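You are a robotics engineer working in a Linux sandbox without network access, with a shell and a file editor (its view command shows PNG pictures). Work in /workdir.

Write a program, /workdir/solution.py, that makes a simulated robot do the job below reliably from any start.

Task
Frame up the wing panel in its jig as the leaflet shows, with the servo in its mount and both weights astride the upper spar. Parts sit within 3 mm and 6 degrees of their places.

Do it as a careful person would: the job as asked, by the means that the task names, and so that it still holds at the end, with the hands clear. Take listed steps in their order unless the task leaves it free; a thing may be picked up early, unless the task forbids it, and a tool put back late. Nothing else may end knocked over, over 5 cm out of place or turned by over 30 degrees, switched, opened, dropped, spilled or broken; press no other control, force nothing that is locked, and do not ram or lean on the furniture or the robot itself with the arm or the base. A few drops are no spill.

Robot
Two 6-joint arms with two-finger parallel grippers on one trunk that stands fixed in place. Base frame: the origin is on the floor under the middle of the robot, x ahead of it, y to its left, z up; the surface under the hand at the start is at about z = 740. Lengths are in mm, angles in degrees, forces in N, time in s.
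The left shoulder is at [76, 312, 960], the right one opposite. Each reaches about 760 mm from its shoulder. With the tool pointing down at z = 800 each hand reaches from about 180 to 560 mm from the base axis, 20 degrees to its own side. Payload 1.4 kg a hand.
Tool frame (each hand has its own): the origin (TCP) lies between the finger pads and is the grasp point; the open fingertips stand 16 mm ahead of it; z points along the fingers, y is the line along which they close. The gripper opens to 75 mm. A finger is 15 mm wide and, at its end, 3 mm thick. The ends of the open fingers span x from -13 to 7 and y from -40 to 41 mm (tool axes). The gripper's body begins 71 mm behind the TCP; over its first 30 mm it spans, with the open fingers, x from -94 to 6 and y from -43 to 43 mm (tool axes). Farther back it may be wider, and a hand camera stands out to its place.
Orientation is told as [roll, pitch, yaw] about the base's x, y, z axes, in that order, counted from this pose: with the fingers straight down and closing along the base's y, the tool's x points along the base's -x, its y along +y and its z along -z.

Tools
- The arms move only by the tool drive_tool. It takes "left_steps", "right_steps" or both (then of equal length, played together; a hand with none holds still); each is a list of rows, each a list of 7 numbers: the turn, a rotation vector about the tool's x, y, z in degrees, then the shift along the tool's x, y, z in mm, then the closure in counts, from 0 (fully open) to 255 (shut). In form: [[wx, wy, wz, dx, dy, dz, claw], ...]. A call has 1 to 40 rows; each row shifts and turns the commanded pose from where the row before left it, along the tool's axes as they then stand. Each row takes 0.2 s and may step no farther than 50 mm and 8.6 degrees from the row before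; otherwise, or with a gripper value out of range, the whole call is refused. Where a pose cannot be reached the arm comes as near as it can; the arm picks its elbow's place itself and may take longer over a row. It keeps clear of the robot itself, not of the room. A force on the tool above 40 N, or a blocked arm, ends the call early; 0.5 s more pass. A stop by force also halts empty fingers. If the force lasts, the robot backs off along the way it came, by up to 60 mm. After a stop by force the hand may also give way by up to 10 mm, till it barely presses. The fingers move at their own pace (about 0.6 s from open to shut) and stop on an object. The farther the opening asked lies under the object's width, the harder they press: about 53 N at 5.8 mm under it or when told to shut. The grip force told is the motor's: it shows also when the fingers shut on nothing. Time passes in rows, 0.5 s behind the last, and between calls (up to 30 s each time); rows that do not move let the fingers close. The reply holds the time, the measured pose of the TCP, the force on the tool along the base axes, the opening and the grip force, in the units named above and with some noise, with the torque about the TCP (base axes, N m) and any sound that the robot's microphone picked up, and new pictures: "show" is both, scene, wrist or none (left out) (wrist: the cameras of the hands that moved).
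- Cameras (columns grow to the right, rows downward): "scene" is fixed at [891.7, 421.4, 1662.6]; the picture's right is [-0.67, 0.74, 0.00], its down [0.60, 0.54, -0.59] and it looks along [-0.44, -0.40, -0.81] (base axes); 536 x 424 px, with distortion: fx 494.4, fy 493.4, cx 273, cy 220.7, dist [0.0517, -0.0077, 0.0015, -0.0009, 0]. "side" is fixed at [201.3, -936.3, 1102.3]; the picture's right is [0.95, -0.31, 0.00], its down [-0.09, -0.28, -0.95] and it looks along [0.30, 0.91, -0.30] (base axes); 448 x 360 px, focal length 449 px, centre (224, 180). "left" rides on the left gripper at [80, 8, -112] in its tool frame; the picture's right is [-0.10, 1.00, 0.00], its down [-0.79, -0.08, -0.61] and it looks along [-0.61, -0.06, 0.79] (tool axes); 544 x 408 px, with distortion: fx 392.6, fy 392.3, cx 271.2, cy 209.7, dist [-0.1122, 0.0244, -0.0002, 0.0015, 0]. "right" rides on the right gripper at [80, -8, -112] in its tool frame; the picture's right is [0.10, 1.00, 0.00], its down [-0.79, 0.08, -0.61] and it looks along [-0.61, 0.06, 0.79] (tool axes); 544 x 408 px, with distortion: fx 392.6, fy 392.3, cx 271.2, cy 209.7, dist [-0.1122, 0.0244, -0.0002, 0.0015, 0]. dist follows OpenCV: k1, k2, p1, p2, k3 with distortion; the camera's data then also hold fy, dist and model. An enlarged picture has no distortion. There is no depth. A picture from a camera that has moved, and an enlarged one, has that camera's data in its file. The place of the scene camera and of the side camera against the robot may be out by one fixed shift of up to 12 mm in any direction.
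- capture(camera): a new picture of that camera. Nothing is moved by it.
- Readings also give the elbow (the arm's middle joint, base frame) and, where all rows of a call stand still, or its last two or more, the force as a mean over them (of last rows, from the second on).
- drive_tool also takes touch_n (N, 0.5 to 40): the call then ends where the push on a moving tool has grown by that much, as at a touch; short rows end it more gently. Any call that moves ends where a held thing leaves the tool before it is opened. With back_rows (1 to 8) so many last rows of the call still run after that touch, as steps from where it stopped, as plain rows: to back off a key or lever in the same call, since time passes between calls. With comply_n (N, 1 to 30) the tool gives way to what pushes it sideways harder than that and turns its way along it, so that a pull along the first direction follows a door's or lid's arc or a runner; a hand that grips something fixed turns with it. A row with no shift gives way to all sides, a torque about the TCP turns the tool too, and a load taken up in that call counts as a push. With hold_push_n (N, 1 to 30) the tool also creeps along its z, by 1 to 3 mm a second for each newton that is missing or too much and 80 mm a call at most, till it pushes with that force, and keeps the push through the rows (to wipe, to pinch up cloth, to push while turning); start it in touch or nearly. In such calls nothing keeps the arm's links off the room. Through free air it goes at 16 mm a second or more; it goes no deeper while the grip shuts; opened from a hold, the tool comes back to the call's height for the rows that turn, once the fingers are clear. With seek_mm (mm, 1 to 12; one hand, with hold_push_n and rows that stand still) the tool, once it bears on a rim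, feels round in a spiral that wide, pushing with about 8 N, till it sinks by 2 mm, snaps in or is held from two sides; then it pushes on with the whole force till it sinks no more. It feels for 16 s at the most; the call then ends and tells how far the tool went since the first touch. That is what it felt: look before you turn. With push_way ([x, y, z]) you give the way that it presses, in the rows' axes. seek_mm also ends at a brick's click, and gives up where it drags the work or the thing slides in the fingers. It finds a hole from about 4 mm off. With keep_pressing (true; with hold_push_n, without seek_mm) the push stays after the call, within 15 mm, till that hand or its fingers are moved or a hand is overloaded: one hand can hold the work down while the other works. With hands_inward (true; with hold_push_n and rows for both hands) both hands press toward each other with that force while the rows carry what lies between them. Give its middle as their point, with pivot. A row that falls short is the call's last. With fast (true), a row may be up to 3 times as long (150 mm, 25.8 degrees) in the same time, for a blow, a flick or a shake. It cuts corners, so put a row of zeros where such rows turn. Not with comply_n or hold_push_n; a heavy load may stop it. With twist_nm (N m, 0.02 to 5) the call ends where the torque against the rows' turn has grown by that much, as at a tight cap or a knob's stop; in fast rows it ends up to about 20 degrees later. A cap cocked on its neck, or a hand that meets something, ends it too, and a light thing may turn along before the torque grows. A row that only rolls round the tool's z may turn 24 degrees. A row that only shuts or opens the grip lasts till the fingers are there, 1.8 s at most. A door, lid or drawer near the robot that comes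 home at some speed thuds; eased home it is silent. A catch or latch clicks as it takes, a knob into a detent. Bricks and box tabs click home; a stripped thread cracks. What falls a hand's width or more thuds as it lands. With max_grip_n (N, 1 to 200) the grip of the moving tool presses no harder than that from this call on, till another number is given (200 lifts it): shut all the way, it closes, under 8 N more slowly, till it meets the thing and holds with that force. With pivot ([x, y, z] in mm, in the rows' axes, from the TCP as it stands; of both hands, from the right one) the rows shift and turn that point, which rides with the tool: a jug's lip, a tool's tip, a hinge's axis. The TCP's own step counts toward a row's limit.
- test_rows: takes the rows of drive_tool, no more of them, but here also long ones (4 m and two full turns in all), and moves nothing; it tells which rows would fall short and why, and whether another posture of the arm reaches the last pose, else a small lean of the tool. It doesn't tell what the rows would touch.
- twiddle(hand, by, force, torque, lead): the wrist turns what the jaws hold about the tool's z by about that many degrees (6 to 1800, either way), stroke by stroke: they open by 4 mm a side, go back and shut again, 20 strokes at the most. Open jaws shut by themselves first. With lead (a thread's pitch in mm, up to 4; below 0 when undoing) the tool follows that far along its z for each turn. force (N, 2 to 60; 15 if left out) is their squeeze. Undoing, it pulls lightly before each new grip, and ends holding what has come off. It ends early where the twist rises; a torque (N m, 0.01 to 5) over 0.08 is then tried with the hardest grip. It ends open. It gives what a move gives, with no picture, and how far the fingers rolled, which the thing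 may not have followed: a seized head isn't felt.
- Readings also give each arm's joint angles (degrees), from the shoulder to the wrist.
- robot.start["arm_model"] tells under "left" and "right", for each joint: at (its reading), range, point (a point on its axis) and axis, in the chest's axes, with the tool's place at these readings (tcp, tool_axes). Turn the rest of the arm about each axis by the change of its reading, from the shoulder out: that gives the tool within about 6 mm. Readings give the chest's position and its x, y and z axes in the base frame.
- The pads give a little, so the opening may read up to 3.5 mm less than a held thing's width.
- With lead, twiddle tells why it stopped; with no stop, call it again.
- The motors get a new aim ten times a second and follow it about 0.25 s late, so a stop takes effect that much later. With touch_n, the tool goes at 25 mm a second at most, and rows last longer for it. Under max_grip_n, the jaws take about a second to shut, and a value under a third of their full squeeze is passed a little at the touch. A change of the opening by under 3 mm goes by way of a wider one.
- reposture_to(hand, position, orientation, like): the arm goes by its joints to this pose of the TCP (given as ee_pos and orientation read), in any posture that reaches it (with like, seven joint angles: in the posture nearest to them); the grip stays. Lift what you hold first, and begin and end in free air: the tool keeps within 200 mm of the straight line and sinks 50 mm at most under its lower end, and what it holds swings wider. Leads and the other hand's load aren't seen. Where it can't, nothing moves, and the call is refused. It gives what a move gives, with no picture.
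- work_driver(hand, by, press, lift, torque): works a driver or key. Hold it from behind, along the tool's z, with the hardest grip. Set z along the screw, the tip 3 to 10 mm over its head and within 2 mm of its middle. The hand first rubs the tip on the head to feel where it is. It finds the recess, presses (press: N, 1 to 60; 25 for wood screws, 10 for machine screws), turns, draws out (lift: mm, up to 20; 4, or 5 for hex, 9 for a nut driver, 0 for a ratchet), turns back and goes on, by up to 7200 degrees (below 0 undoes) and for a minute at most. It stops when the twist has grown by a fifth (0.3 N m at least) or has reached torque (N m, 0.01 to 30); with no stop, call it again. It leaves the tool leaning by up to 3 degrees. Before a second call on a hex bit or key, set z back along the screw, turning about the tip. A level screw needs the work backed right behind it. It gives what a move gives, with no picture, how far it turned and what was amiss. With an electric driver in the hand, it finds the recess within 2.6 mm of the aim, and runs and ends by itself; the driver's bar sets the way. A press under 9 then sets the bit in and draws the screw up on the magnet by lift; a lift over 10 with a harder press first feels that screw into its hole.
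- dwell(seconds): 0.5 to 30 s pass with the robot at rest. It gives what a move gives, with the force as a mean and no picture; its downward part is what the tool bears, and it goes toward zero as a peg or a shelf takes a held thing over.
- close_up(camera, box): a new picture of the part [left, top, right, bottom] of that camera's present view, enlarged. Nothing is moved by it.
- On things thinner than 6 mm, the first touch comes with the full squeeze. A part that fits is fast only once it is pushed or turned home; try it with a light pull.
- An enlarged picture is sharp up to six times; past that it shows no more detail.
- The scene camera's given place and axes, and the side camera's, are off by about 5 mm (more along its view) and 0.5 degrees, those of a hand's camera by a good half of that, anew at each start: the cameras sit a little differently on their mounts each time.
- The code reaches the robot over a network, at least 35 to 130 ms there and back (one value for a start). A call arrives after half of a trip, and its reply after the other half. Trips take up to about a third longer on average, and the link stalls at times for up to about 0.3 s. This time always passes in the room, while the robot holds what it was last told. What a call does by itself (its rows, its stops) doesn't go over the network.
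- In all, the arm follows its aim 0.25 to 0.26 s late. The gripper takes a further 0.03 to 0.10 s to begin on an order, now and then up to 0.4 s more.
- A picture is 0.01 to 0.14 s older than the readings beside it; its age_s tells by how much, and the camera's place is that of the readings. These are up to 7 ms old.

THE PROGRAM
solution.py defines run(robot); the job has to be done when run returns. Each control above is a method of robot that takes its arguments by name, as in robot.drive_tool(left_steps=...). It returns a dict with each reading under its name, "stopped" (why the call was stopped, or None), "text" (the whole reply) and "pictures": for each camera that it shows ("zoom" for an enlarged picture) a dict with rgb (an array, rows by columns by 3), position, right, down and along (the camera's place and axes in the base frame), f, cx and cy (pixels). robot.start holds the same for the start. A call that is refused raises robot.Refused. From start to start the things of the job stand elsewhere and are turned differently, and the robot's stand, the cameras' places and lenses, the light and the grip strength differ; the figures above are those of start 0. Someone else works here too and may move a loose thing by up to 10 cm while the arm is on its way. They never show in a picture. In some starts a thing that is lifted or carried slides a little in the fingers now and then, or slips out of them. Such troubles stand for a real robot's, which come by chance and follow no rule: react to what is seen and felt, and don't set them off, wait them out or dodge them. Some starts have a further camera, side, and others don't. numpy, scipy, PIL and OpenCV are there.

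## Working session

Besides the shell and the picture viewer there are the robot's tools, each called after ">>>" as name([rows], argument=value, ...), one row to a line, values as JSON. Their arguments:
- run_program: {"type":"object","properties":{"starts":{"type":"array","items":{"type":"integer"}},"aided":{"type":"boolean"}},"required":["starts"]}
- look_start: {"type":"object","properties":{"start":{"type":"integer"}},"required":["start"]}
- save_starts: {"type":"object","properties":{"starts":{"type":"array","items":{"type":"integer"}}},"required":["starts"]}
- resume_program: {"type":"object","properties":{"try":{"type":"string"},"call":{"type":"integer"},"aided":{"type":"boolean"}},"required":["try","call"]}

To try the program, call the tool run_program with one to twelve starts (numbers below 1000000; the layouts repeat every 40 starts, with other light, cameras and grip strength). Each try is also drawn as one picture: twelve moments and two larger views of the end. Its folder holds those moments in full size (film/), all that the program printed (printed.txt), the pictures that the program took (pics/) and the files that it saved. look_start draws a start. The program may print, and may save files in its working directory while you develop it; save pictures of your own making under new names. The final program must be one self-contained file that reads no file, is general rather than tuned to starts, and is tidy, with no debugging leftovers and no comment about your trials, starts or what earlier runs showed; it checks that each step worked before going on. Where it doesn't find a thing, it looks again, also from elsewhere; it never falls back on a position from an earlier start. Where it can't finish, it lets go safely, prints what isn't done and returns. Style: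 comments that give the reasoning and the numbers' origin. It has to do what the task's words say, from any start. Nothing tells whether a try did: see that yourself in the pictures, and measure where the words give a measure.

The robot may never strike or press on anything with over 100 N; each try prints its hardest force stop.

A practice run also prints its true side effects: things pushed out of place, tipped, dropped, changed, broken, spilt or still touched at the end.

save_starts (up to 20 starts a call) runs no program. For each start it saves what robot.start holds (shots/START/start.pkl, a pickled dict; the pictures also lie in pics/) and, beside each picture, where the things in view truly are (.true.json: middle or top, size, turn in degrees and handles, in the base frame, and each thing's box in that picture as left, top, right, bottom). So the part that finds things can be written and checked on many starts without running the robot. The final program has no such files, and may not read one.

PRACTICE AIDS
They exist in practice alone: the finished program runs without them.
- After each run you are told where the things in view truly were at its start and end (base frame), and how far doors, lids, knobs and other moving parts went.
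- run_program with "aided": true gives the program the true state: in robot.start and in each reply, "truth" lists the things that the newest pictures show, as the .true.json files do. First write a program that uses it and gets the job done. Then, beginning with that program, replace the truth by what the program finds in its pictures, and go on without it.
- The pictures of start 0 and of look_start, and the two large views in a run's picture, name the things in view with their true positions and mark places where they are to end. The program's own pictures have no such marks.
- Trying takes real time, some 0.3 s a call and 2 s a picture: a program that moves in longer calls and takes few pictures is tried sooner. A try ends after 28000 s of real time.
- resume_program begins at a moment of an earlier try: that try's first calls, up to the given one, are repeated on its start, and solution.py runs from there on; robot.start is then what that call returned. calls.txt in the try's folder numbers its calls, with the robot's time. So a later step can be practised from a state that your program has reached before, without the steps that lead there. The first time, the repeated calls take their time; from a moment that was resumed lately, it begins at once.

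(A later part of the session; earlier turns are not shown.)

```bash
cd /workdir && cat src/30_models* src/35_kinds* src/40_chain*
```

```text
# ======================================================================================
# Models, measured from close-ups.  The jig's frame has its origin on the plate under the
# middle of the fifth rib, x along the chord toward the trailing edge, y toward the root.
# Each part is drawn as it lies in the finished panel, with its origin on its underside.
# ======================================================================================

SLOTS = 152 - 38. * np.arange(9)         # y of the nine ribs, from the root
SPAR_X, CARBON_X = -25., (-55., 32.)
MAT_Z, TABLE_Z = -14., -26.
TABLE_X, TABLE_Y = (-240., 175.), (-800., 640.)      # up to the leaflet, and to the wall at the root end
RACK_X, RACK_SLOTS = 35., 201 + 28. * np.arange(9)     # the rack for ribs, on the mat beyond the root
LANE_X, LANE_Z, LANES = -35., -2., (-222., -259., -296., -333., -370., -414.)      # the rack for strips
HALF_SPAN = 156.


def clip(middle, inner, height):
    """The outlines of a clip's two jaws; their chamfers take a part that is up to 1.6 mm off."""
    jaw = (inner, 0), (inner + 5, 0), (inner + 5, height), (inner + 1.2, height), (inner, height - 2.5)
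    return [[(middle + s * across, z) for across, z in jaw] for s in (-1, 1)]


def rib_clips(y, paint):
    return [prism(jaw, 0, x - 6, x + 6, paint) for jaw in clip(y, 2.4, 7.6) for x in (-43, 55)]


def jig_solid():
    """The jig and the two racks that are fixed beside it."""
    pieces = [box((-102, 122), (-175, 175), (MAT_Z, 0), 'plate')]
    pieces += [jaw for y in SLOTS for jaw in rib_clips(y, 'blue')]
    pieces += [prism(jaw, 1, y - 6, y + 6, 'blue') for jaw in clip(SPAR_X, 4.4, 5.5) for y in (133, -95)]
    for s in (-1, 1):
        pieces += [box(x, (95 * s - 12, 95 * s + 12), (0, 6), 'blue') for x in ((-93.8, -87.8), (101.8, 107.8))]
        fence = (156.8, 0), (164.7, 0), (164.7, 26), (158.9, 26), (156.8, 19)
        pieces.append(prism([(s * y, z) for y, z in fence], 0, -90, 110, 'spruce'))
        pieces.append(box((LANE_X + 100 * s - 6, LANE_X + 100 * s + 6), (-434, -205), (MAT_Z, LANE_Z), 'spruce'))
    pieces += [moved(jaw, at(RACK_X, 0, MAT_Z)) for y in RACK_SLOTS for jaw in rib_clips(y, 'spruce')]
    return union(pieces)


def mat_solid():
    mat = box((-200, 130), (-440, 450), (TABLE_Z, MAT_Z), 'brown')
    mat.paints[1] = PAINT['mat']
    return mat


RIB_TOP = np.array([(-75, 12.8), (-67, 18.7), (-58.4, 21.7), (-51.6, 24.3), (-40, 27.1), (-29.4, 27.6),
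                    (-20.6, 27.6), (-5, 27), (15, 23.7), (28.6, 20.4), (35.4, 18.8), (75, 7.8)])
NOTCH_FLOORS = {CARBON_X[0]: 17.2, SPAR_X: 20., CARBON_X[1]: 13.7}
RECESS_X, RECESS_FLOOR = 5., 18.         # the orange ribs' seat for the mount


def rib_height(x):
    return np.interp(x, *RIB_TOP.T)


def rib_solid(paint):
    """Every notch is 0.8 mm wider than what goes into it."""
    cuts = [(x, 4.4 if x == SPAR_X else 3.4, floor) for x, floor in NOTCH_FLOORS.items()]
    cuts += [(RECESS_X, 16.4, RECESS_FLOOR)] * (paint == 'orange')
    pieces = [[(x, z)] for x, z in RIB_TOP if all(abs(x - middle) > half + .1 for middle, half, _ in cuts)]
    for middle, half, floor in cuts:
        a, b = middle - half, middle + half
        pieces.append([(a, rib_height(a)), (a, floor), (b, floor), (b, rib_height(b))])
    under = [(75, 0), (SPAR_X + 4.4, 0), (SPAR_X + 4.4, 8.3), (SPAR_X - 4.4, 8.3), (SPAR_X - 4.4, 0), (-75, 0)]
    return prism(sum(sorted(pieces), []) + under, 1, -2, 2, paint)


def strip(outline, paint):
    return prism(outline, 1, -HALF_SPAN, HALF_SPAN, paint)


def mount_solid():
    """A flange 32 x 42 x 3 on a body 32 x 33 x 8, with a hole 12.8 x 23.8."""
    side = [(-16.5, 0), (16.5, 0), (16.5, 8), (21, 8), (21, 11), (-21, 11), (-21, 8), (-16.5, 8)]
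    end = [(11.9, 0), (16.5, 0), (16.5, 8), (21, 8), (21, 11), (11.9, 11)]
    return union([prism(side, 0, *x, 'red') for x in ((-16, -6.4), (6.4, 16))]
                 + [prism([(s * y, z) for y, z in end], 0, -6.4, 6.4, 'red') for s in (-1, 1)])


def servo_solid():
    """Body, two tabs, the label, and the hub toward -y with its white horn."""
    hub = [(5.5 * np.cos(a), 5.5 * np.sin(a) - 5.7) for a in np.arange(12) * 30 * DEG]
    return union([box((-6, 6), (-11.5, 11.5), (0, 22.3), 'black'), prism(hub, 2, 22.3, 25.5, 'black'),
                  box((-2.1, 2.1), (-8.3, 7.3), (25.5, 27), 'white'),
                  box((-6.05, -6), (-9.5, 9.5), (3.8, 10.2), 'spruce')]
                 + [box((-6, 6), y, (15.3, 16.8), 'black') for y in ((-16, -11.5), (11.5, 16))])


def weight_solid():
    outline = (-18, 0), (-5, 0), (-5, 10), (5, 10), (5, 0), (18, 0), (18, 26), (-18, 26)
    return prism(outline, 1, -13, 13, 'brass')


def fingers_solid(opening, paint='robot'):
    """The two fingers in the tool's frame: z, x from and to, and thickness, from the tip back."""
    rings = (16, -8, 5, 2.9), (-15.5, -29.5, 8.5, 6.1), (-57, -47, 9, 23)
    return union([loft([[(x, s * (opening / 2 + y), z) for x, y in ((b, 0), (b, t), (a, .8 * t), (a, 0))]
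                        for z, a, b, t in rings], paint) for s in (-1, 1)])


JIG, MAT = jig_solid(), mat_solid()
CLIPS = np.array([(x, y + s, 5) for y in SLOTS for x in (-43, 55) for s in (-5, 5)]
                 + [(SPAR_X + s, y, 4) for y in (133, -95) for s in (-7, 7)]
                 + [(x, y, 4) for x in (-91, 105) for y in (-95, 95)])      # middles of the blue pieces
CHEST_FRONT, CHEST_TOP = 155., 893.      # the plate that bears the shoulders, in the base frame
CHEST = box((-100, CHEST_FRONT + 15), (-465, 465), (825, CHEST_TOP + 5), 'robot')
WRIST = union([box((-50, 12), (-72, 72), (-71, -56), 'robot'), box((-94, 12), (-72, 72), (-100, -71), 'robot'),
               box((-80, -8), (-36, 36), (-270, -100), 'robot')])
FINGERTIP = at(-1.5, 0, 16)              # the middle of the fingers' ends in the tool's frame
FINGER_POINTS = fingers_solid(1e-3).edge_points(1.5)
BODY_POINTS = union([WRIST, box((68, 110), (-30, 30), (-145, -102), 'robot')]).edge_points(25)     # with the camera
HAND_OUTLINE = np.vstack([fingers_solid(40).corners, BODY_POINTS])


# ======================================================================================
# The kinds of parts: how each may be gripped, and how it may lie.
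# ======================================================================================

class Grasp:
    """The tool's pose in a part's frame, the width between the pads, and how second-rate it is."""

    def __init__(self, tool, width, cost):
        self.tool, self.width, self.cost = tool, width, cost


def pinches(point, across, width, cost, leans=range(-45, 46, 15), beyond=0.):
    """Grasps that close across a point (across: 0 along y, 90 along x), with the fingertips so far beyond it."""
    return [Grasp(at(*point, yaw=across + flip) @ at(pitch=lean) @ pose(TOOL_DOWN) @ at(z=beyond) @ inv(FINGERTIP),
                  width, cost + (min(abs(lean), 45) / 30) ** 2 * .6) for flip in (0, 180) for lean in leans]


class Kind:
    """hue: the name of its colour test.  reversible: it fits either way round.  kg: what the arm has to bear."""

    def __init__(self, name, solid, hue, grasps, reversible=False, kg=0.):
        self.name, self.solid, self.hue, self.reversible, self.kg = name, solid, hue, reversible, kg
        self.grasps = sorted(grasps, key=lambda grasp: grasp.cost)
        low, high = solid.corners.min(0), solid.corners.max(0)
        self.size, self.middle = high - low, (high + low) / 2
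        self.corners = box(*zip(low, high), 'unknown').corners
        self.outline = box(*zip(low, high), 'unknown').edge_points(20)


class Rib(Kind):
    LYING = spread([2.5, .2, .5], [1.5, .5, .2])     # its play in a pair of clips
    ASKEW = spread([6, 3, 2], [3, 2, 3])             # how far off it may be if it has not gone in
    GUESSED, GUESSES = spread(5, 4), 10              # how far off a guess from its outline is, and how many to try
    WEIGHTS = 1., 1., .25                            # how much a miss in x, y and z matters as it goes in
    RESTS = at(), at(roll=90), at(roll=-90)
    SPARES = 16., 12., 8.                            # by how much the fingers open wider to take it

    def __init__(self, paint):
        # Held ahead of its middle, the nose is in the camera's view.  Beside a fence the grip must be shallow.
        grasps = [grasp for x, far in ((-30, 0), (-12, .3)) for z in (13, 17, 21, 23)
                  for grasp in pinches((x, 0, z), 0, 4, far + ((z - 13) / 7) ** 2, range(-45, 16, 15))]
        super().__init__(paint + ' rib', rib_solid(paint), 'wood', grasps)


class Strip(Kind):
    LYING = spread([.1, .5, .5], [1.5, 1.5, .3])
    ASKEW = spread([1.2, 6, 1], 3)
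    GUESSED, GUESSES = spread([.5, 2, 1.5], [3, 8, 1]), 6
    WEIGHTS = 1., .4, .15
    RESTS = at(),
    SPARES = 16., 12., 8.

    def __init__(self, name, outline, paint, reversible=False):
        # The fingers go down between two ribs, and as deep as the place allows.
        width = np.ptp(np.array(outline)[:, 0])
        grasps = [grasp for y in (-95, -57, -19, 19, 57, 95) for z in (-2, 0, 1.5, 3, 4.5)
                  for grasp in pinches((0, y, z), 90, width, (y / 65) ** 2 + .25 * (z + 2))]
        super().__init__(name, prism(outline, 1, -HALF_SPAN, HALF_SPAN, paint), 'dark' if paint == 'black' else 'wood',
                         grasps, reversible)


class Block(Kind):
    LYING = spread(1.5, 1.)
    ASKEW = spread(6, 3.5)
    GUESSED, GUESSES = spread(7, 2.5), 14
    WEIGHTS = 1., 1., .25
    RESTS = at(), at(pitch=90), at(pitch=-90), at(roll=90), at(roll=-90), at(roll=180)
    SPARES = 16., 12., 8.


ALL_ROUND = range(-180, 180, 15)
BALSA_RIB, BROWN_RIB, ORANGE_RIB = Rib('balsa'), Rib('brown'), Rib('orange')
SPRUCE_SPAR = Strip('spruce spar', [(-4, 0), (4, 0), (4, 8), (-4, 8)], 'spruce', reversible=True)
CARBON_SPAR = Strip('carbon spar', [(-3, 0), (3, 0), (3, 6), (-3, 6)], 'black', reversible=True)
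LEADING_EDGE = Strip('leading edge', [(-4, 0), (6, 0), (6, 12.6), (0, 10.2), (-4, 7.2), (-6, 3.5)], 'balsa')
TRAILING_EDGE = Strip('trailing edge', [(-13, 0), (13, 0), (13, 1.8), (-13, 7.8)], 'balsa')
MOUNT = Block('mount', mount_solid(), 'red', reversible=True, grasps=(
    pinches((0, 0, 7), 90, 32, 0, ALL_ROUND, 4) + pinches((0, 0, 7), 90, 32, .7, ALL_ROUND, 1)
    + pinches((0, 0, 9.5), 0, 42, 1, range(-30, 31, 15), 4)))
# In its mount the servo can only be held above its tabs; the tabs' ends serve to stand it up.
SERVO = Block('servo', servo_solid(), 'dark', grasps=(
    pinches((0, 0, 20), 90, 12, 0, beyond=9) + pinches((0, 0, 20), 90, 12, .5, beyond=3)
    + pinches((0, 0, 20), 90, 12, 1.5, beyond=1.5)
    + pinches((0, 0, 16), 0, 32, 1, ALL_ROUND, 4) + pinches((0, 0, 16), 0, 32, 2, ALL_ROUND, .5)))
WEIGHT = Block('weight', weight_solid(), 'brass', reversible=True, kg=.19, grasps=(
    pinches((0, 0, 15), 90, 36, 0, ALL_ROUND, 3) + pinches((0, 0, 18), 0, 26, .3, ALL_ROUND, 4)))
KIT = {BALSA_RIB: 5, BROWN_RIB: 2, ORANGE_RIB: 2, SPRUCE_SPAR: 2, CARBON_SPAR: 2, LEADING_EDGE: 1, TRAILING_EDGE: 1,
       MOUNT: 1, SERVO: 1, WEIGHT: 2}

# ======================================================================================
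# Kinematics, and a filter that learns where the hands truly are from pictures of the jig.
# ======================================================================================

JOINTS = [0, 1, 3, 4, 5, 6]              # the readings' third entry is no joint


class Chain:
    """An arm's kinematics in the base frame, from robot.start['arm_model']; angles in degrees."""

    MASSES = np.array([1.5, 1., .5, .4, .7])      # kg, upper arm to gripper; only ratios matter

    def __init__(self, model, chest):
        self.zero = np.array(model['at'])[JOINTS]
        self.low, self.high = np.array(model['range'])[JOINTS].T
        self.points = np.array(model['point'])[JOINTS] + chest
        self.axes = np.array(model['axis'])[JOINTS]
        self.axes /= np.linalg.norm(self.axes, axis=1, keepdims=True)
        self.tool = pose(Rotation.from_matrix(np.array(model['tool_axes']).T).as_matrix(), model['tcp'] + chest)

    def forward(self, q):
        """The tool's pose, and a point on and the direction of each joint's axis."""
        R, p = np.eye(3), np.zeros(3)
        points, axes = np.zeros((6, 3)), np.zeros((6, 3))
        for i, (point, axis) in enumerate(zip(self.points, self.axes)):
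            points[i], axes[i] = R @ point + p, R @ axis
            R = R @ turn(axis * (q[i] - self.zero[i]) * DEG)
            p = points[i] - R @ point
        return pose(R, p) @ self.tool, points, axes

    def pose(self, q):
        return self.forward(q)[0]

    def jacobian(self, q):
        """The tool's pose and its twist (in its own frame) per degree of each joint."""
        T, points, axes = self.forward(q)
        R = T[:3, :3]
        return T, np.vstack([(axes @ R).T, (np.cross(axes, T[:3, 3] - points) @ R).T]) * DEG

    def torques(self, q):
        """Gravity's torque on each joint in N m; the joints give way in proportion to it."""
        T, points, axes = self.forward(q)
        middles = np.vstack([(points[1:4] + points[2:5]) / 2, points[5], apply(T, (-44, 0, -95))])
        torques = np.zeros(6)
        for j in range(1, 5):
            moment = self.MASSES[j - 1:] @ (middles[j - 1:] - points[j])
            torques[j] = (axes[j, 1] * moment[0] - axes[j, 0] * moment[1]) * 9.81e-3
        return torques

    def guess(self, T):
        """An elbow-up posture that faces the pose, to start the solver from."""
        q = np.array([self.zero[0], 30., 85., 60., 90., 0.])
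        wrist = apply(T, (-44, 0, -165)) - self.points[0]
        now = self.points[3] - self.points[0]
        q[0] += self.axes[0, 2] * np.degrees(np.arctan2(wrist[1], wrist[0]) - np.arctan2(now[1], now[0]))
        left = self.pose(q)[:3, :3].T @ T[:3, :3]
        sense = (self.tool[:3, :3].T @ self.axes[5])[2]
        q[5] = np.sign(sense) * np.degrees(np.arctan2(left[1, 0] - left[0, 1], left[0, 0] + left[1, 1]))
        return q

    def solve(self, T, q=None):
        """The joints that come nearest to a pose, and how far off (mm) that leaves the tool."""
        q = self.guess(T) if q is None else np.array(q, float)
        lever = np.array([200., 200., 200., 1., 1., 1.])
        for _ in range(25):
            now, J = self.jacobian(q)
            miss, J = to_twist(inv(now) @ T) * lever, J * lever[:, None]
            if np.linalg.norm(miss) < .005:
                break
            step = np.linalg.solve(J.T @ J + .002 * np.eye(6), J.T @ miss)
            q = np.clip(q + step * min(1, 20 / max(abs(step).max(), 1e-9)), self.low, self.high)
            q[2] = max(q[2], 18)           # the elbow is straight at 14 degrees
        return q, np.linalg.norm(miss)

    def ease(self, q):
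        """Degrees left to the nearest joint limit or to a nearly straight elbow."""
        return min((q - self.low).min(), (self.high - q).min(), (q[2] - 28) / 2)


class Calibration:
    """Kalman filter for the jig's place and each arm's errors.

    true joint = reading + offset + flex * gravity torque + slack.  Slack stands for play and
    whatever else the model lacks: it is forgotten as the joints move on.  The camera sits on
    the hand with an error of its own.
    """

    OFFSET, FLEX, SLACK, MOUNT = (np.arange(6) + 6 * k for k in range(4))
    SLACK_DEGREES = np.array([.15, .15, .2, .2, .12, .12])

    def __init__(self):
        self.jig = at(470, -85, 766)       # in the base frame; the search begins in the middle of the arms' reach
        self.first = {'left': 6, 'right': 30}
        # Sizes of the errors: from the robot's description; flex in degrees per N m, as fitted.
        arm = np.r_[1.5, 1.5, 2., 2., 2., 2.5, 1e-3, .1, .15, .4, .6, 1e-3, self.SLACK_DEGREES,
                    [.35 * DEG] * 3, [2.] * 3]
        self.cov = np.diag(np.r_[.05 * DEG, .05 * DEG, 3 * DEG, 50, 60, 2, arm, arm] ** 2)
        self.state = np.zeros(54)
        for first in self.first.values():
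            self.state[first + self.FLEX] = 0, .05, .4, .45, .8, 0

    def part(self, side, which):
        return self.state[self.first[side] + which]

    def true_joints(self, side, chain, q):
        return (q + self.part(side, self.OFFSET) + self.part(side, self.SLACK)
                + self.part(side, self.FLEX) * chain.torques(q))

    def drift(self, side, travel):
        """Lets the slack fade after the joints have moved by so many degrees."""
        i = self.first[side] + self.SLACK
        keep = np.exp(-travel / 25 - .25 * min(travel, 1.))
        self.state[i] *= keep
        self.cov[i] *= keep
        self.cov[:, i] *= keep
        self.cov[i, i] += (1 - keep ** 2) * self.SLACK_DEGREES ** 2

    def camera(self, side, chain, mount, q):
        """The camera's pose in the jig's frame, and its twist per unit of the state."""
        tool, J = chain.jacobian(self.true_joints(side, chain, q))
        mount = mount @ from_twist(self.part(side, self.MOUNT))
        T, J = inv(self.jig) @ tool @ mount, adjoint(inv(mount)) @ J
        H, first = np.zeros((6, 54)), self.first[side]
        H[:, :6] = -adjoint(inv(T))
        H[:, first + self.OFFSET] = H[:, first + self.SLACK] = J
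        H[:, first + self.FLEX] = J * chain.torques(q)
        H[:, first + self.MOUNT] = np.eye(6)
        return T, H

    def update(self, H, miss, information):
        """Takes in a measured twist; its information matrix may be singular."""
        gain = self.cov @ H.T @ np.linalg.solve(np.eye(6) + information @ H @ self.cov @ H.T, information)
        self.state += gain @ miss
        self.cov -= gain @ H @ self.cov
        self.cov = (self.cov + self.cov.T) / 2
        self.jig = self.jig @ from_twist(self.state[:6])
        self.state[:6] = 0
```

```bash
cd /workdir && cat src/50_arm* src/60_cell*
```

```text
# ======================================================================================
# Moving.  Friction acts joint by joint, so the arms are steered in joint space.
# ======================================================================================

SAFE_Z = 60.                             # 15 mm over the tallest thing in the finished panel


class Trouble(Exception):
    """A step did not go as planned."""


class Missing(Trouble):
    """A step cannot be done, so trying again is no use."""


class Arm:
    """One arm.  Poses given to it are true poses of the tool in the jig's frame."""

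    LAG = np.array([.15, .5, .25, .25, .27, .22])   # degrees by which friction makes a joint trail its aim
    STIFFNESS = np.array([80., 80., 80., 10., 10., 10.]) * DEG      # N m a degree, from pressing on the bench

    def __init__(self, robot, side, calibration):
        start = robot.start
        self.robot, self.side, self.calibration = robot, side, calibration
        self.chain = Chain(start['arm_model'][side], np.array([0., 0., start['chest position'][2]]).round())
        self.q = np.array(start[side + '_joint angles'])[JOINTS]
        self.aim = self.note(start)        # the commanded pose, from which the next row steps
        self.aimed, self.sag = self.q.copy(), np.zeros(6)
        self.lens = start['pictures'][side]
        self.mount = inv(self.aim) @ View(self.lens).told
        self.claw, self.load, self.parked = 0, None, False

    def note(self, reply):
        read = at(*reply[self.side + '_ee_pos'], *reply[self.side + '_orientation']) @ pose(TOOL_DOWN)
        q = self.chain.solve(read, np.array(reply[self.side + '_joint angles'])[JOINTS])[0]
        self.calibration.drift(self.side, abs(q - self.q).max())
        self.q, self.opening = q, reply[self.side + '_gripper_width']
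        return read

    def tool(self, q=None):
        q = self.calibration.true_joints(self.side, self.chain, self.q if q is None else q)
        return inv(self.calibration.jig) @ self.chain.pose(q)

    def camera_mount(self):
        return self.mount @ from_twist(self.calibration.part(self.side, Calibration.MOUNT))

    def joints_for(self, T, near=None):
        """The readings at which the tool truly has this pose, or None if it is out of reach."""
        q, miss = self.chain.solve(self.calibration.jig @ T, near)
        if miss > .2:
            return None
        reading = q
        for _ in range(2):
            reading = reading + q - self.calibration.true_joints(self.side, self.chain, reading)
        return reading

    def ease(self, T):
        """Degrees to spare at this pose; below zero if it is out of reach, or by the wall or the parked arm."""
        place = apply(self.calibration.jig, T[:3, 3])
        barred = (np.linalg.norm(place - self.chain.points[1]) > 740 or apply(T, BODY_POINTS)[:, 1].max() > TABLE_Y[1] - 15
                  or (place[1] < -300 if self.side == 'left' else place[1] > 190))
        q = None if barred else self.joints_for(T)
        return -9. if q is None else self.chain.ease(q)

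    def headroom(self, T, floor=SAFE_Z, load=None):
        """By how much the hand and its load pass over the floor, the robot's chest and the leaflet."""
        points = apply(T, HAND_OUTLINE if load is None else np.vstack([HAND_OUTLINE, load]))
        in_base = apply(self.calibration.jig, points)
        over_chest = np.where(in_base[:, 0] < CHEST_FRONT + 22, in_base[:, 2] - CHEST_TOP - 22, 1e3)
        over_leaflet = np.where(abs(points[:, 1]) < 250, points[:, 2] - TABLE_Z - 2.4 * (points[:, 0] - 185), 1e3)
        return min(points[:, 2].min() - floor, over_chest.min(), over_leaflet.min())

    def raised(self, T):
        """The pose, lifted as far as it needs for travelling with the present load."""
        load = None if self.load is None else apply(self.load.T, self.load.kind.outline)
        return shifted(T, UP * max(0, -self.headroom(T, load=load)))

    def play(self, aims, claw=None, **options):
        """Drives through joint aims, one row each."""
        self.claw, self.parked, rows = self.claw if claw is None else claw, False, []
        for q in aims:
            T = self.chain.pose(q)
            distance, angle = gap(self.aim, T)
            for left in range(int(max(distance / 48, angle / 8)) + 1, 0, -1):      # a row's limits
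                step = to_twist(inv(self.aim) @ T) / left
                turn_by, shift = (step[:3] / DEG).round(2), step[3:].round(1)      # the robot takes no finer steps
                self.aim = self.aim @ pose(turn(turn_by * DEG), shift)
                rows.append([*turn_by.tolist(), *shift.tolist(), int(self.claw)])
        self.aimed = np.array(aims[-1])
        for first in range(0, len(rows), 40):
            reply = self.robot.drive_tool(**{self.side + '_steps': rows[first:first + 40]}, **options)
            read = self.note(reply)
            if reply['stopped'] or first + 40 >= len(rows) and gap(read, self.aim)[0] > 35:
                # The rest was not played: the command now stands about where the tool is.
                self.aim, self.aimed, self.sag = read, self.q.copy(), np.zeros(6)
                raise Trouble(f'the {self.side} arm stopped short: {reply["stopped"]}')

    def droop(self, q):
        """Degrees by which the load's weight pulls each joint off its aim."""
        if self.load is None or not self.load.kind.kg:
            return np.zeros(6)
        T, J = self.chain.jacobian(q)
        return T[2, :3] @ J[3:] / DEG * 9.81e-3 * self.load.kind.kg / self.STIFFNESS

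    def follow(self, path, claw=None, free=True, **options):
        """Plays a path with each joint's aim led by its friction lag; in free air it learns the joints' sag."""
        before, aims, where = self.q, [], self.q.copy()
        lead = np.clip(self.aimed - self.q - self.sag - self.droop(self.q), -self.LAG, self.LAG)
        sense = np.zeros(6)
        for q in path:
            moves = abs(q - where) > .03
            sense, where = np.where(moves, np.sign(q - where), sense), np.where(moves, q, where)
            aims.append(where + self.sag + self.droop(q) + np.where(sense != 0, sense * self.LAG, lead))
        self.play(aims, claw, **options)
        if free:
            lead = self.aimed - self.q - self.sag - self.droop(self.q)
            expected = np.where(abs(self.q - before) > .08, sense * self.LAG, np.clip(lead, -self.LAG, self.LAG))
            self.sag += .5 * np.clip(lead - expected, -.8, .8)

    def line(self, start, T, pace):
        """Joints from the start joints along a straight line to a pose; pace: mm a row."""
        A, path = self.tool(start), [start]
        twist, rows = to_twist(inv(A) @ T), int(gap(A, T)[0] / pace) + 1
        for share in np.arange(1, rows + 1) / rows:
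            path.append(self.joints_for(A @ from_twist(twist * share), path[-1]))
            if path[-1] is None:
                raise Trouble(f'the {self.side} arm cannot reach {T[:3, 3].round()}')
        return path[1:]

    def crossing(self, start, goal, pace):
        """Joints for the way between two raised postures.

        The tool turns as the joints do, which keeps them in range.  Its point goes in a straight
        line, under an arch where the hand or its load needs one.
        """
        A, B = self.tool(start), self.tool(goal)
        distance, angle = gap(A, B)
        rows = int(np.ceil(max(distance / pace, max(angle, abs(goal - start).max()) / 5) * 1.5 + .5))
        shares = .5 - .5 * np.cos(np.pi * np.arange(1, rows) / rows)
        joints = [start + (goal - start) * share for share in shares]
        poses = [pose(self.tool(q)[:3, :3], A[:3, 3] + (B - A)[:3, 3] * share) for q, share in zip(joints, shares)]
        lifts = [self.raised(T)[2, 3] - T[2, 3] for T in poses]
        arch = [max(lift - 15 * abs(i - k) for k, lift in enumerate(lifts)) for i in range(len(lifts))]
        on_line = [self.joints_for(shifted(T, UP * lift), q) for T, lift, q in zip(poses, arch, joints)]
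        return [q if found is None else found for q, found in zip(joints, on_line)] + [goal]

    def travel(self, T, opening=None):
        """Straight up, across, and straight down to the pose."""
        top = self.joints_for(self.raised(T))
        if top is None:
            raise Trouble(f'the {self.side} arm cannot reach {T[:3, 3].round()}')
        path = self.line(self.q, self.raised(self.tool()), 12)
        path += self.crossing(path[-1], top, 40 if self.load is None else 30)
        path += self.line(top, shifted(T, 4 * UP), 10) if self.raised(T)[2, 3] > T[2, 3] + 4 else []
        self.follow(path + self.line(path[-1], T, 2.1), self.claw_for(opening))

    def slide(self, T, pace=3., opening=None, free=True):
        """A short, straight and slow move."""
        self.follow(self.line(self.q, T, pace), self.claw_for(opening), free)

    @staticmethod
    def claw_for(opening):
        if opening is not None:
            return int(round(np.interp(opening, (0, 12.3, 28, 51.1, 75), (255, 215, 160, 80, 0))))

    def trim(self, T, points, weights):
        """The joints' step that brings points of the tool to where the pose has them, and the miss it removes.

        Shoulder and elbow move in jerks of half a degree and the first joint has play,
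        so small misses are left to the wrist.
        """
        now, J = self.tool(), self.chain.jacobian(self.q)[1]
        miss = ((apply(T, points) - apply(now, points)) * weights).ravel()
        J = np.vstack([np.array(weights)[:, None] * now[:3, :3] @ (J[3:] - cross_matrix(p) @ J[:3]) for p in points])
        step = np.linalg.solve(J.T @ J + .02 * np.eye(6), J.T @ miss)
        J = J * (abs(step) > (.3, .4, .4, 0, 0, 0))
        step = np.linalg.solve(J.T @ J + .02 * np.eye(6), J.T @ miss)
        return step, np.linalg.norm((J @ step).reshape(-1, 3)[:, :2], axis=1).max()

    def settle(self, T, points, weights, tolerance):
        """Trims by the readings; returns the miss that there was at first."""
        misses = []
        while len(misses) < 5:
            step, miss = self.trim(T, points, weights)
            misses.append(miss)
            if miss < tolerance:
                break
            self.follow([self.q + step / 2, self.q + step])
        return misses[0]

    def grip(self):
        """25 N holds a weight ten times over and spares the balsa."""
        self.play([self.aimed] * 3, 255, max_grip_n=25)

    def release(self, opening):
        """Takes the pressure off while the fingers open, so that the hand does not jump."""
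        self.load = None
        self.follow([self.q] * 3, self.claw_for(opening), free=False)

    def park(self):
        """Beside the robot and over the chest, out of the other arm's way."""
        if not self.parked:
            self.travel(inv(self.calibration.jig) @ at(280, 370 if self.side == 'left' else -480, 970) @ pose(TOOL_DOWN))
            self.parked = True


# ======================================================================================
# The work cell: what lies where, and looking at it with the hands' cameras.
# ======================================================================================

class Thing:
    """A part.  Its pose T is in the jig's frame, in the tool's while a hand holds it, and None while it is lost."""

    def __init__(self, kind, T=None):
        self.kind, self.T = kind, T
        self.holder, self.placed, self.last_seen = None, False, None

    def where(self):
        return self.T if self.holder is None else self.holder.tool() @ self.T

    def middle(self):
        return apply(self.where(), self.kind.middle)

    def lose(self):
        self.last_seen = self.middle()
        if self.holder is not None:
            self.holder.load = None
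        self.T, self.holder, self.placed = None, None, False


class Shot:
    """A hand camera's picture, with the camera's pose in the jig's frame and that pose's covariance."""

    def __init__(self, arm, zoom=1., toward=(0., 0.)):
        height, width = arm.lens['rgb'].shape[:2]
        half = np.array([width, height]) / 2 / zoom
        middle = np.clip(np.array(toward) * arm.lens['f'] + (arm.lens['cx'], arm.lens['cy']),
                         half, (width, height) - half)
        frame = np.r_[middle - half, middle + half].round().astype(int).tolist()
        self.arm, self.view = arm, View(arm.robot.close_up(camera=arm.side, box=frame)['pictures']['zoom'])
        arm.q = arm.chain.solve(self.view.told @ inv(arm.mount), arm.q)[0]
        self.refresh()

    def refresh(self):
        calibration = self.arm.calibration
        self.T, self.H = calibration.camera(self.arm.side, self.arm.chain, self.arm.mount, self.arm.q)
        self.cov = self.H @ calibration.cov @ self.H.T

    def pixels(self, points):
        return self.view.project(apply(inv(self.T), points))

    def ground(self, pixels, z):
        """Where the rays through pixels meet the level z."""
        rays = self.view.rays(pixels) @ self.T[:3, :3].T
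        return self.T[:3, 3] + rays * (z - self.T[2, 3]) / np.minimum(rays[..., 2:], -.05)


class Relief:
    """The height of solids round a point, as drawn from far above at two pixels a millimetre."""

    def __init__(self, things, middle):
        far = 1e5
        view = View(dict(rgb=np.zeros((720, 720, 3)), f=2 * far, cx=360, cy=360, position=(*middle[:2], far),
                         right=(1, 0, 0), down=(0, -1, 0), along=(0, 0, -1)))
        nearness = Drawing(view, [(solid, inv(view.told) @ T) for solid, T in things], -UP).nearness
        self.middle = np.array(middle[:2])
        self.grown = {0: np.maximum(far - 1 / np.maximum(nearness, .5 / far), TABLE_Z).astype(np.float32)}

    def under(self, points, margin=0.):
        """The greatest height within the margin round each point."""
        if margin not in self.grown:
            size = int(4 * margin) + 1
            self.grown[margin] = cv2.dilate(self.grown[0], np.ones((size, size)))
        column, row = np.clip((points[:, :2] - self.middle) * (2, -2) + 360.5, 0, 719).astype(int).T
        return self.grown[margin][row, column]

    def clearance(self, points, margin=0.):
        return (points[:, 2] - self.under(points, margin)).min()


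def floored(information, degrees, mm):
    """Information that claims no more than this accuracy."""
    return np.linalg.solve(np.eye(6) + information @ spread(degrees, mm), information)


def likeliest(backdrop, solid, T, covs):
    """Tracks with ever looser covariances; a looser one wins only if it explains clearly more."""
    best = track(backdrop, solid, T, covs[0])
    for cov in covs[1:]:
        other = track(backdrop, solid, T, cov)
        if other.merit() > best.merit() + 8 + .05 * best.count:
            best = other
    return best


class Cell:
    def __init__(self, robot):
        self.calibration = Calibration()
        self.arms = self.left, self.right = [Arm(robot, side, self.calibration) for side in ('left', 'right')]
        self.things = []

    def take_turn(self, arm):
        """The arms work one at a time."""
        (self.left if arm is self.right else self.right).park()
        return arm

    def lying(self, without=None):
        return [(t.kind.solid, t.T) for t in self.things if t.T is not None and not t.holder and t is not without]

    def relief(self, middle, without=None):
        return Relief([(JIG, np.eye(4)), (MAT, np.eye(4))] + self.lying(without), middle)

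    def backdrop(self, shot, without=None, camera=None):
        """All that is known to be about, but for one thing or the jig, as the camera sees it."""
        into = inv(shot.T if camera is None else camera)
        bench = [(MAT, np.eye(4)), (CHEST, inv(self.calibration.jig))] + [(JIG, np.eye(4))] * (without is not JIG)
        things = [(solid, into @ T) for solid, T in bench + self.lying(without)]
        for arm in self.arms:
            tool = inv(shot.T) @ arm.tool()
            things += [(fingers_solid(arm.opening), tool), (WRIST, tool)]
            if arm.load is not None and arm.load is not without:
                things.append((arm.load.kind.solid, tool @ arm.load.T))
        return Drawing(shot.view, things, into[:3, 2])

    def learn_from_jig(self, shot):
        """Corrects the calibration by what the picture shows of the jig; False if it shows too little."""
        seen, view = inv(shot.T), shot.view
        cov = carried(shot.T, shot.cov) + spread(.03, .15)
        best = Sighting(seen, cov)
        if np.trace(shot.cov[3:, 3:]) < 12 ** 2:
            best = track(self.backdrop(shot, JIG), JIG, seen, 2 * cov)
        if not best.good(.6, 60):          # too far out for the edges: begin with the blue clips
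            red, blue, light = view.hues()
            spots = np.array([patch.mean(0) for patch in blobs((blue - red > .55) & (light > 25), 6)])
            if len(spots) >= 6:
                for T in match_spots(view, spots, CLIPS, seen, 1.5 * cov + carried(shot.T, spread(1, 2))):
                    other = track(self.backdrop(shot, JIG, inv(T)), JIG, T, spread(.7, 1.5))
                    best = max(best, other, key=Sighting.merit) if best.count else other
        if not best.good(.6, 60):
            return False
        information = floored(best.information, .03, .1)
        back = adjoint(inv(best.T))
        self.calibration.update(shot.H, to_twist(seen @ inv(best.T)), back.T @ information @ back)
        shot.refresh()
        return True

    def learn_from_fingers(self, arm):
        """Finds the open fingers in the hand's own camera, which tells how that camera sits on the hand."""
        shot, seen = Shot(arm, 2., (0, .08)), inv(arm.camera_mount())
        backdrop = Drawing(shot.view, [(WRIST, seen)], shot.T[2, :3])
        best = track(backdrop, fingers_solid(arm.opening, 'black'), seen, spread(.5, 2.5))
        if best.good(.6, 80):
            H, back = np.zeros_like(shot.H), adjoint(inv(best.T))
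            H[:, self.calibration.first[arm.side] + Calibration.MOUNT] = np.eye(6)
            self.calibration.update(H, to_twist(seen @ inv(best.T)), back.T @ floored(best.information, 1, .2) @ back)
        return best.good(.6, 80)

    def look(self, arm, zoom=1., toward=None):
        """A picture, enlarged toward a point of the jig's frame if one is given."""
        if toward is not None:
            toward = apply(inv(arm.tool() @ arm.camera_mount()), toward)
        shot = Shot(arm, zoom, (0., 0.) if toward is None else toward[:2] / toward[2])
        shot.sees_jig = self.learn_from_jig(shot)
        return shot

    def vantage(self, point, distance, yaws, lean=-10):
        """An arm, and a pose from which its camera has the point above the fingers; earlier yaws are preferred."""
        options = [(abs(pitch - lean) / 20 + rank / 2 + arm.parked, arm, yaw, pitch) for arm in self.arms
                   for rank, yaw in enumerate(yaws) for pitch in range(-40, 41, 10)]
        for _, arm, yaw, pitch in sorted(options, key=lambda option: option[0]):
            spot = apply(arm.mount, distance * np.array([0, -.26, .965]))
            T = at(*point, yaw=yaw) @ at(pitch=pitch) @ pose(TOOL_DOWN) @ at(*-spot)
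            eye, target = apply(self.calibration.jig, [(T @ arm.mount)[:3, 3], point])
            past_chest = np.interp(CHEST_TOP, (target[2], eye[2]), (target[0], eye[0])) > CHEST_FRONT + 25
            if past_chest and arm.headroom(T) > -10 and arm.ease(T) > 4:
                return arm, T
        raise Trouble(f'no hand can look at {np.round(point)}')

    def look_at(self, point, distance, zoom=1., yaws=(0, 30, -30, 60, -60, 90, -90), lean=-10):
        arm, T = self.vantage(point, distance, yaws, lean)
        self.take_turn(arm).travel(T, 0)
        return self.look(arm, zoom, point)

    def sight(self, shot, backdrop, kind, T, covs):
        """Tracks a part expected at T in the jig's frame, allowing for the camera's own uncertainty."""
        seen = inv(shot.T) @ T
        sighting = likeliest(backdrop, kind.solid, seen, [cov + carried(inv(seen), shot.cov) for cov in covs])
        sighting.T = shot.T @ sighting.T
        return sighting

    def locate(self, shot, thing):
        """Updates a lying part's pose; False if it isn't seen about where it was."""
        kind = thing.kind
        sighting = self.sight(shot, self.backdrop(shot, thing), kind, thing.T, [kind.LYING, kind.ASKEW])
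        if sighting.good():
            thing.T = sighting.T
        return sighting.good()

    def watch_load(self, shot):
        """Updates the pose of the part in the fingers, which may have slid between the pads."""
        thing, mount = shot.arm.load, shot.arm.camera_mount()
        about_tips = inv(thing.gripped) @ FINGERTIP
        covs = [carried(about_tips, cov) for cov in (spread([1, .3, 1], [.6, .5, .6]), spread([1, 7, 1], [4, .5, 4]))]
        sighting = likeliest(self.backdrop(shot, thing), thing.kind.solid, inv(mount) @ thing.gripped, covs)
        if sighting.good(.45, 20):
            thing.T = mount @ sighting.T
        return sighting.good(.45, 20)

    def find_jig(self):
        """Both hands look at the jig from a few sides, which gives its place and the errors of their joints."""
        calibration = self.calibration
        self.left.travel(inv(calibration.jig) @ at(280, 370, 970) @ pose(TOOL_DOWN), 36)
        for x, y in (340, -110), (380, -20), (300, -200), (420, -150), (280, 30):
            self.right.travel(inv(calibration.jig) @ at(x, y, 960) @ pose(TOOL_DOWN), 36)
            if self.look(self.right).sees_jig:
                break
        else:
            raise Trouble('the jig was not found')
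        for arm, looks in ((self.right, ((-60, -30, 80, 0), (-30, -50, 80, 70), (-90, -90, 130, -20))),
                           (self.left, ((-100, 150, 120, -15), (-70, 150, 90, -70), (-90, 120, 80, 10)))):
            seen, knows_fingers = 0, False
            for x, y, z, yaw in looks:
                if seen < 2 or not knows_fingers:
                    self.take_turn(arm).travel(at(x, y, z, 0, -15, yaw) @ pose(TOOL_DOWN), 36)
                    knows_fingers = knows_fingers or self.learn_from_fingers(arm)
                    seen += self.look(arm).sees_jig
            if not seen or not knows_fingers:
                raise Trouble(f'the {arm.side} camera could not be matched to the jig and the fingers')
```

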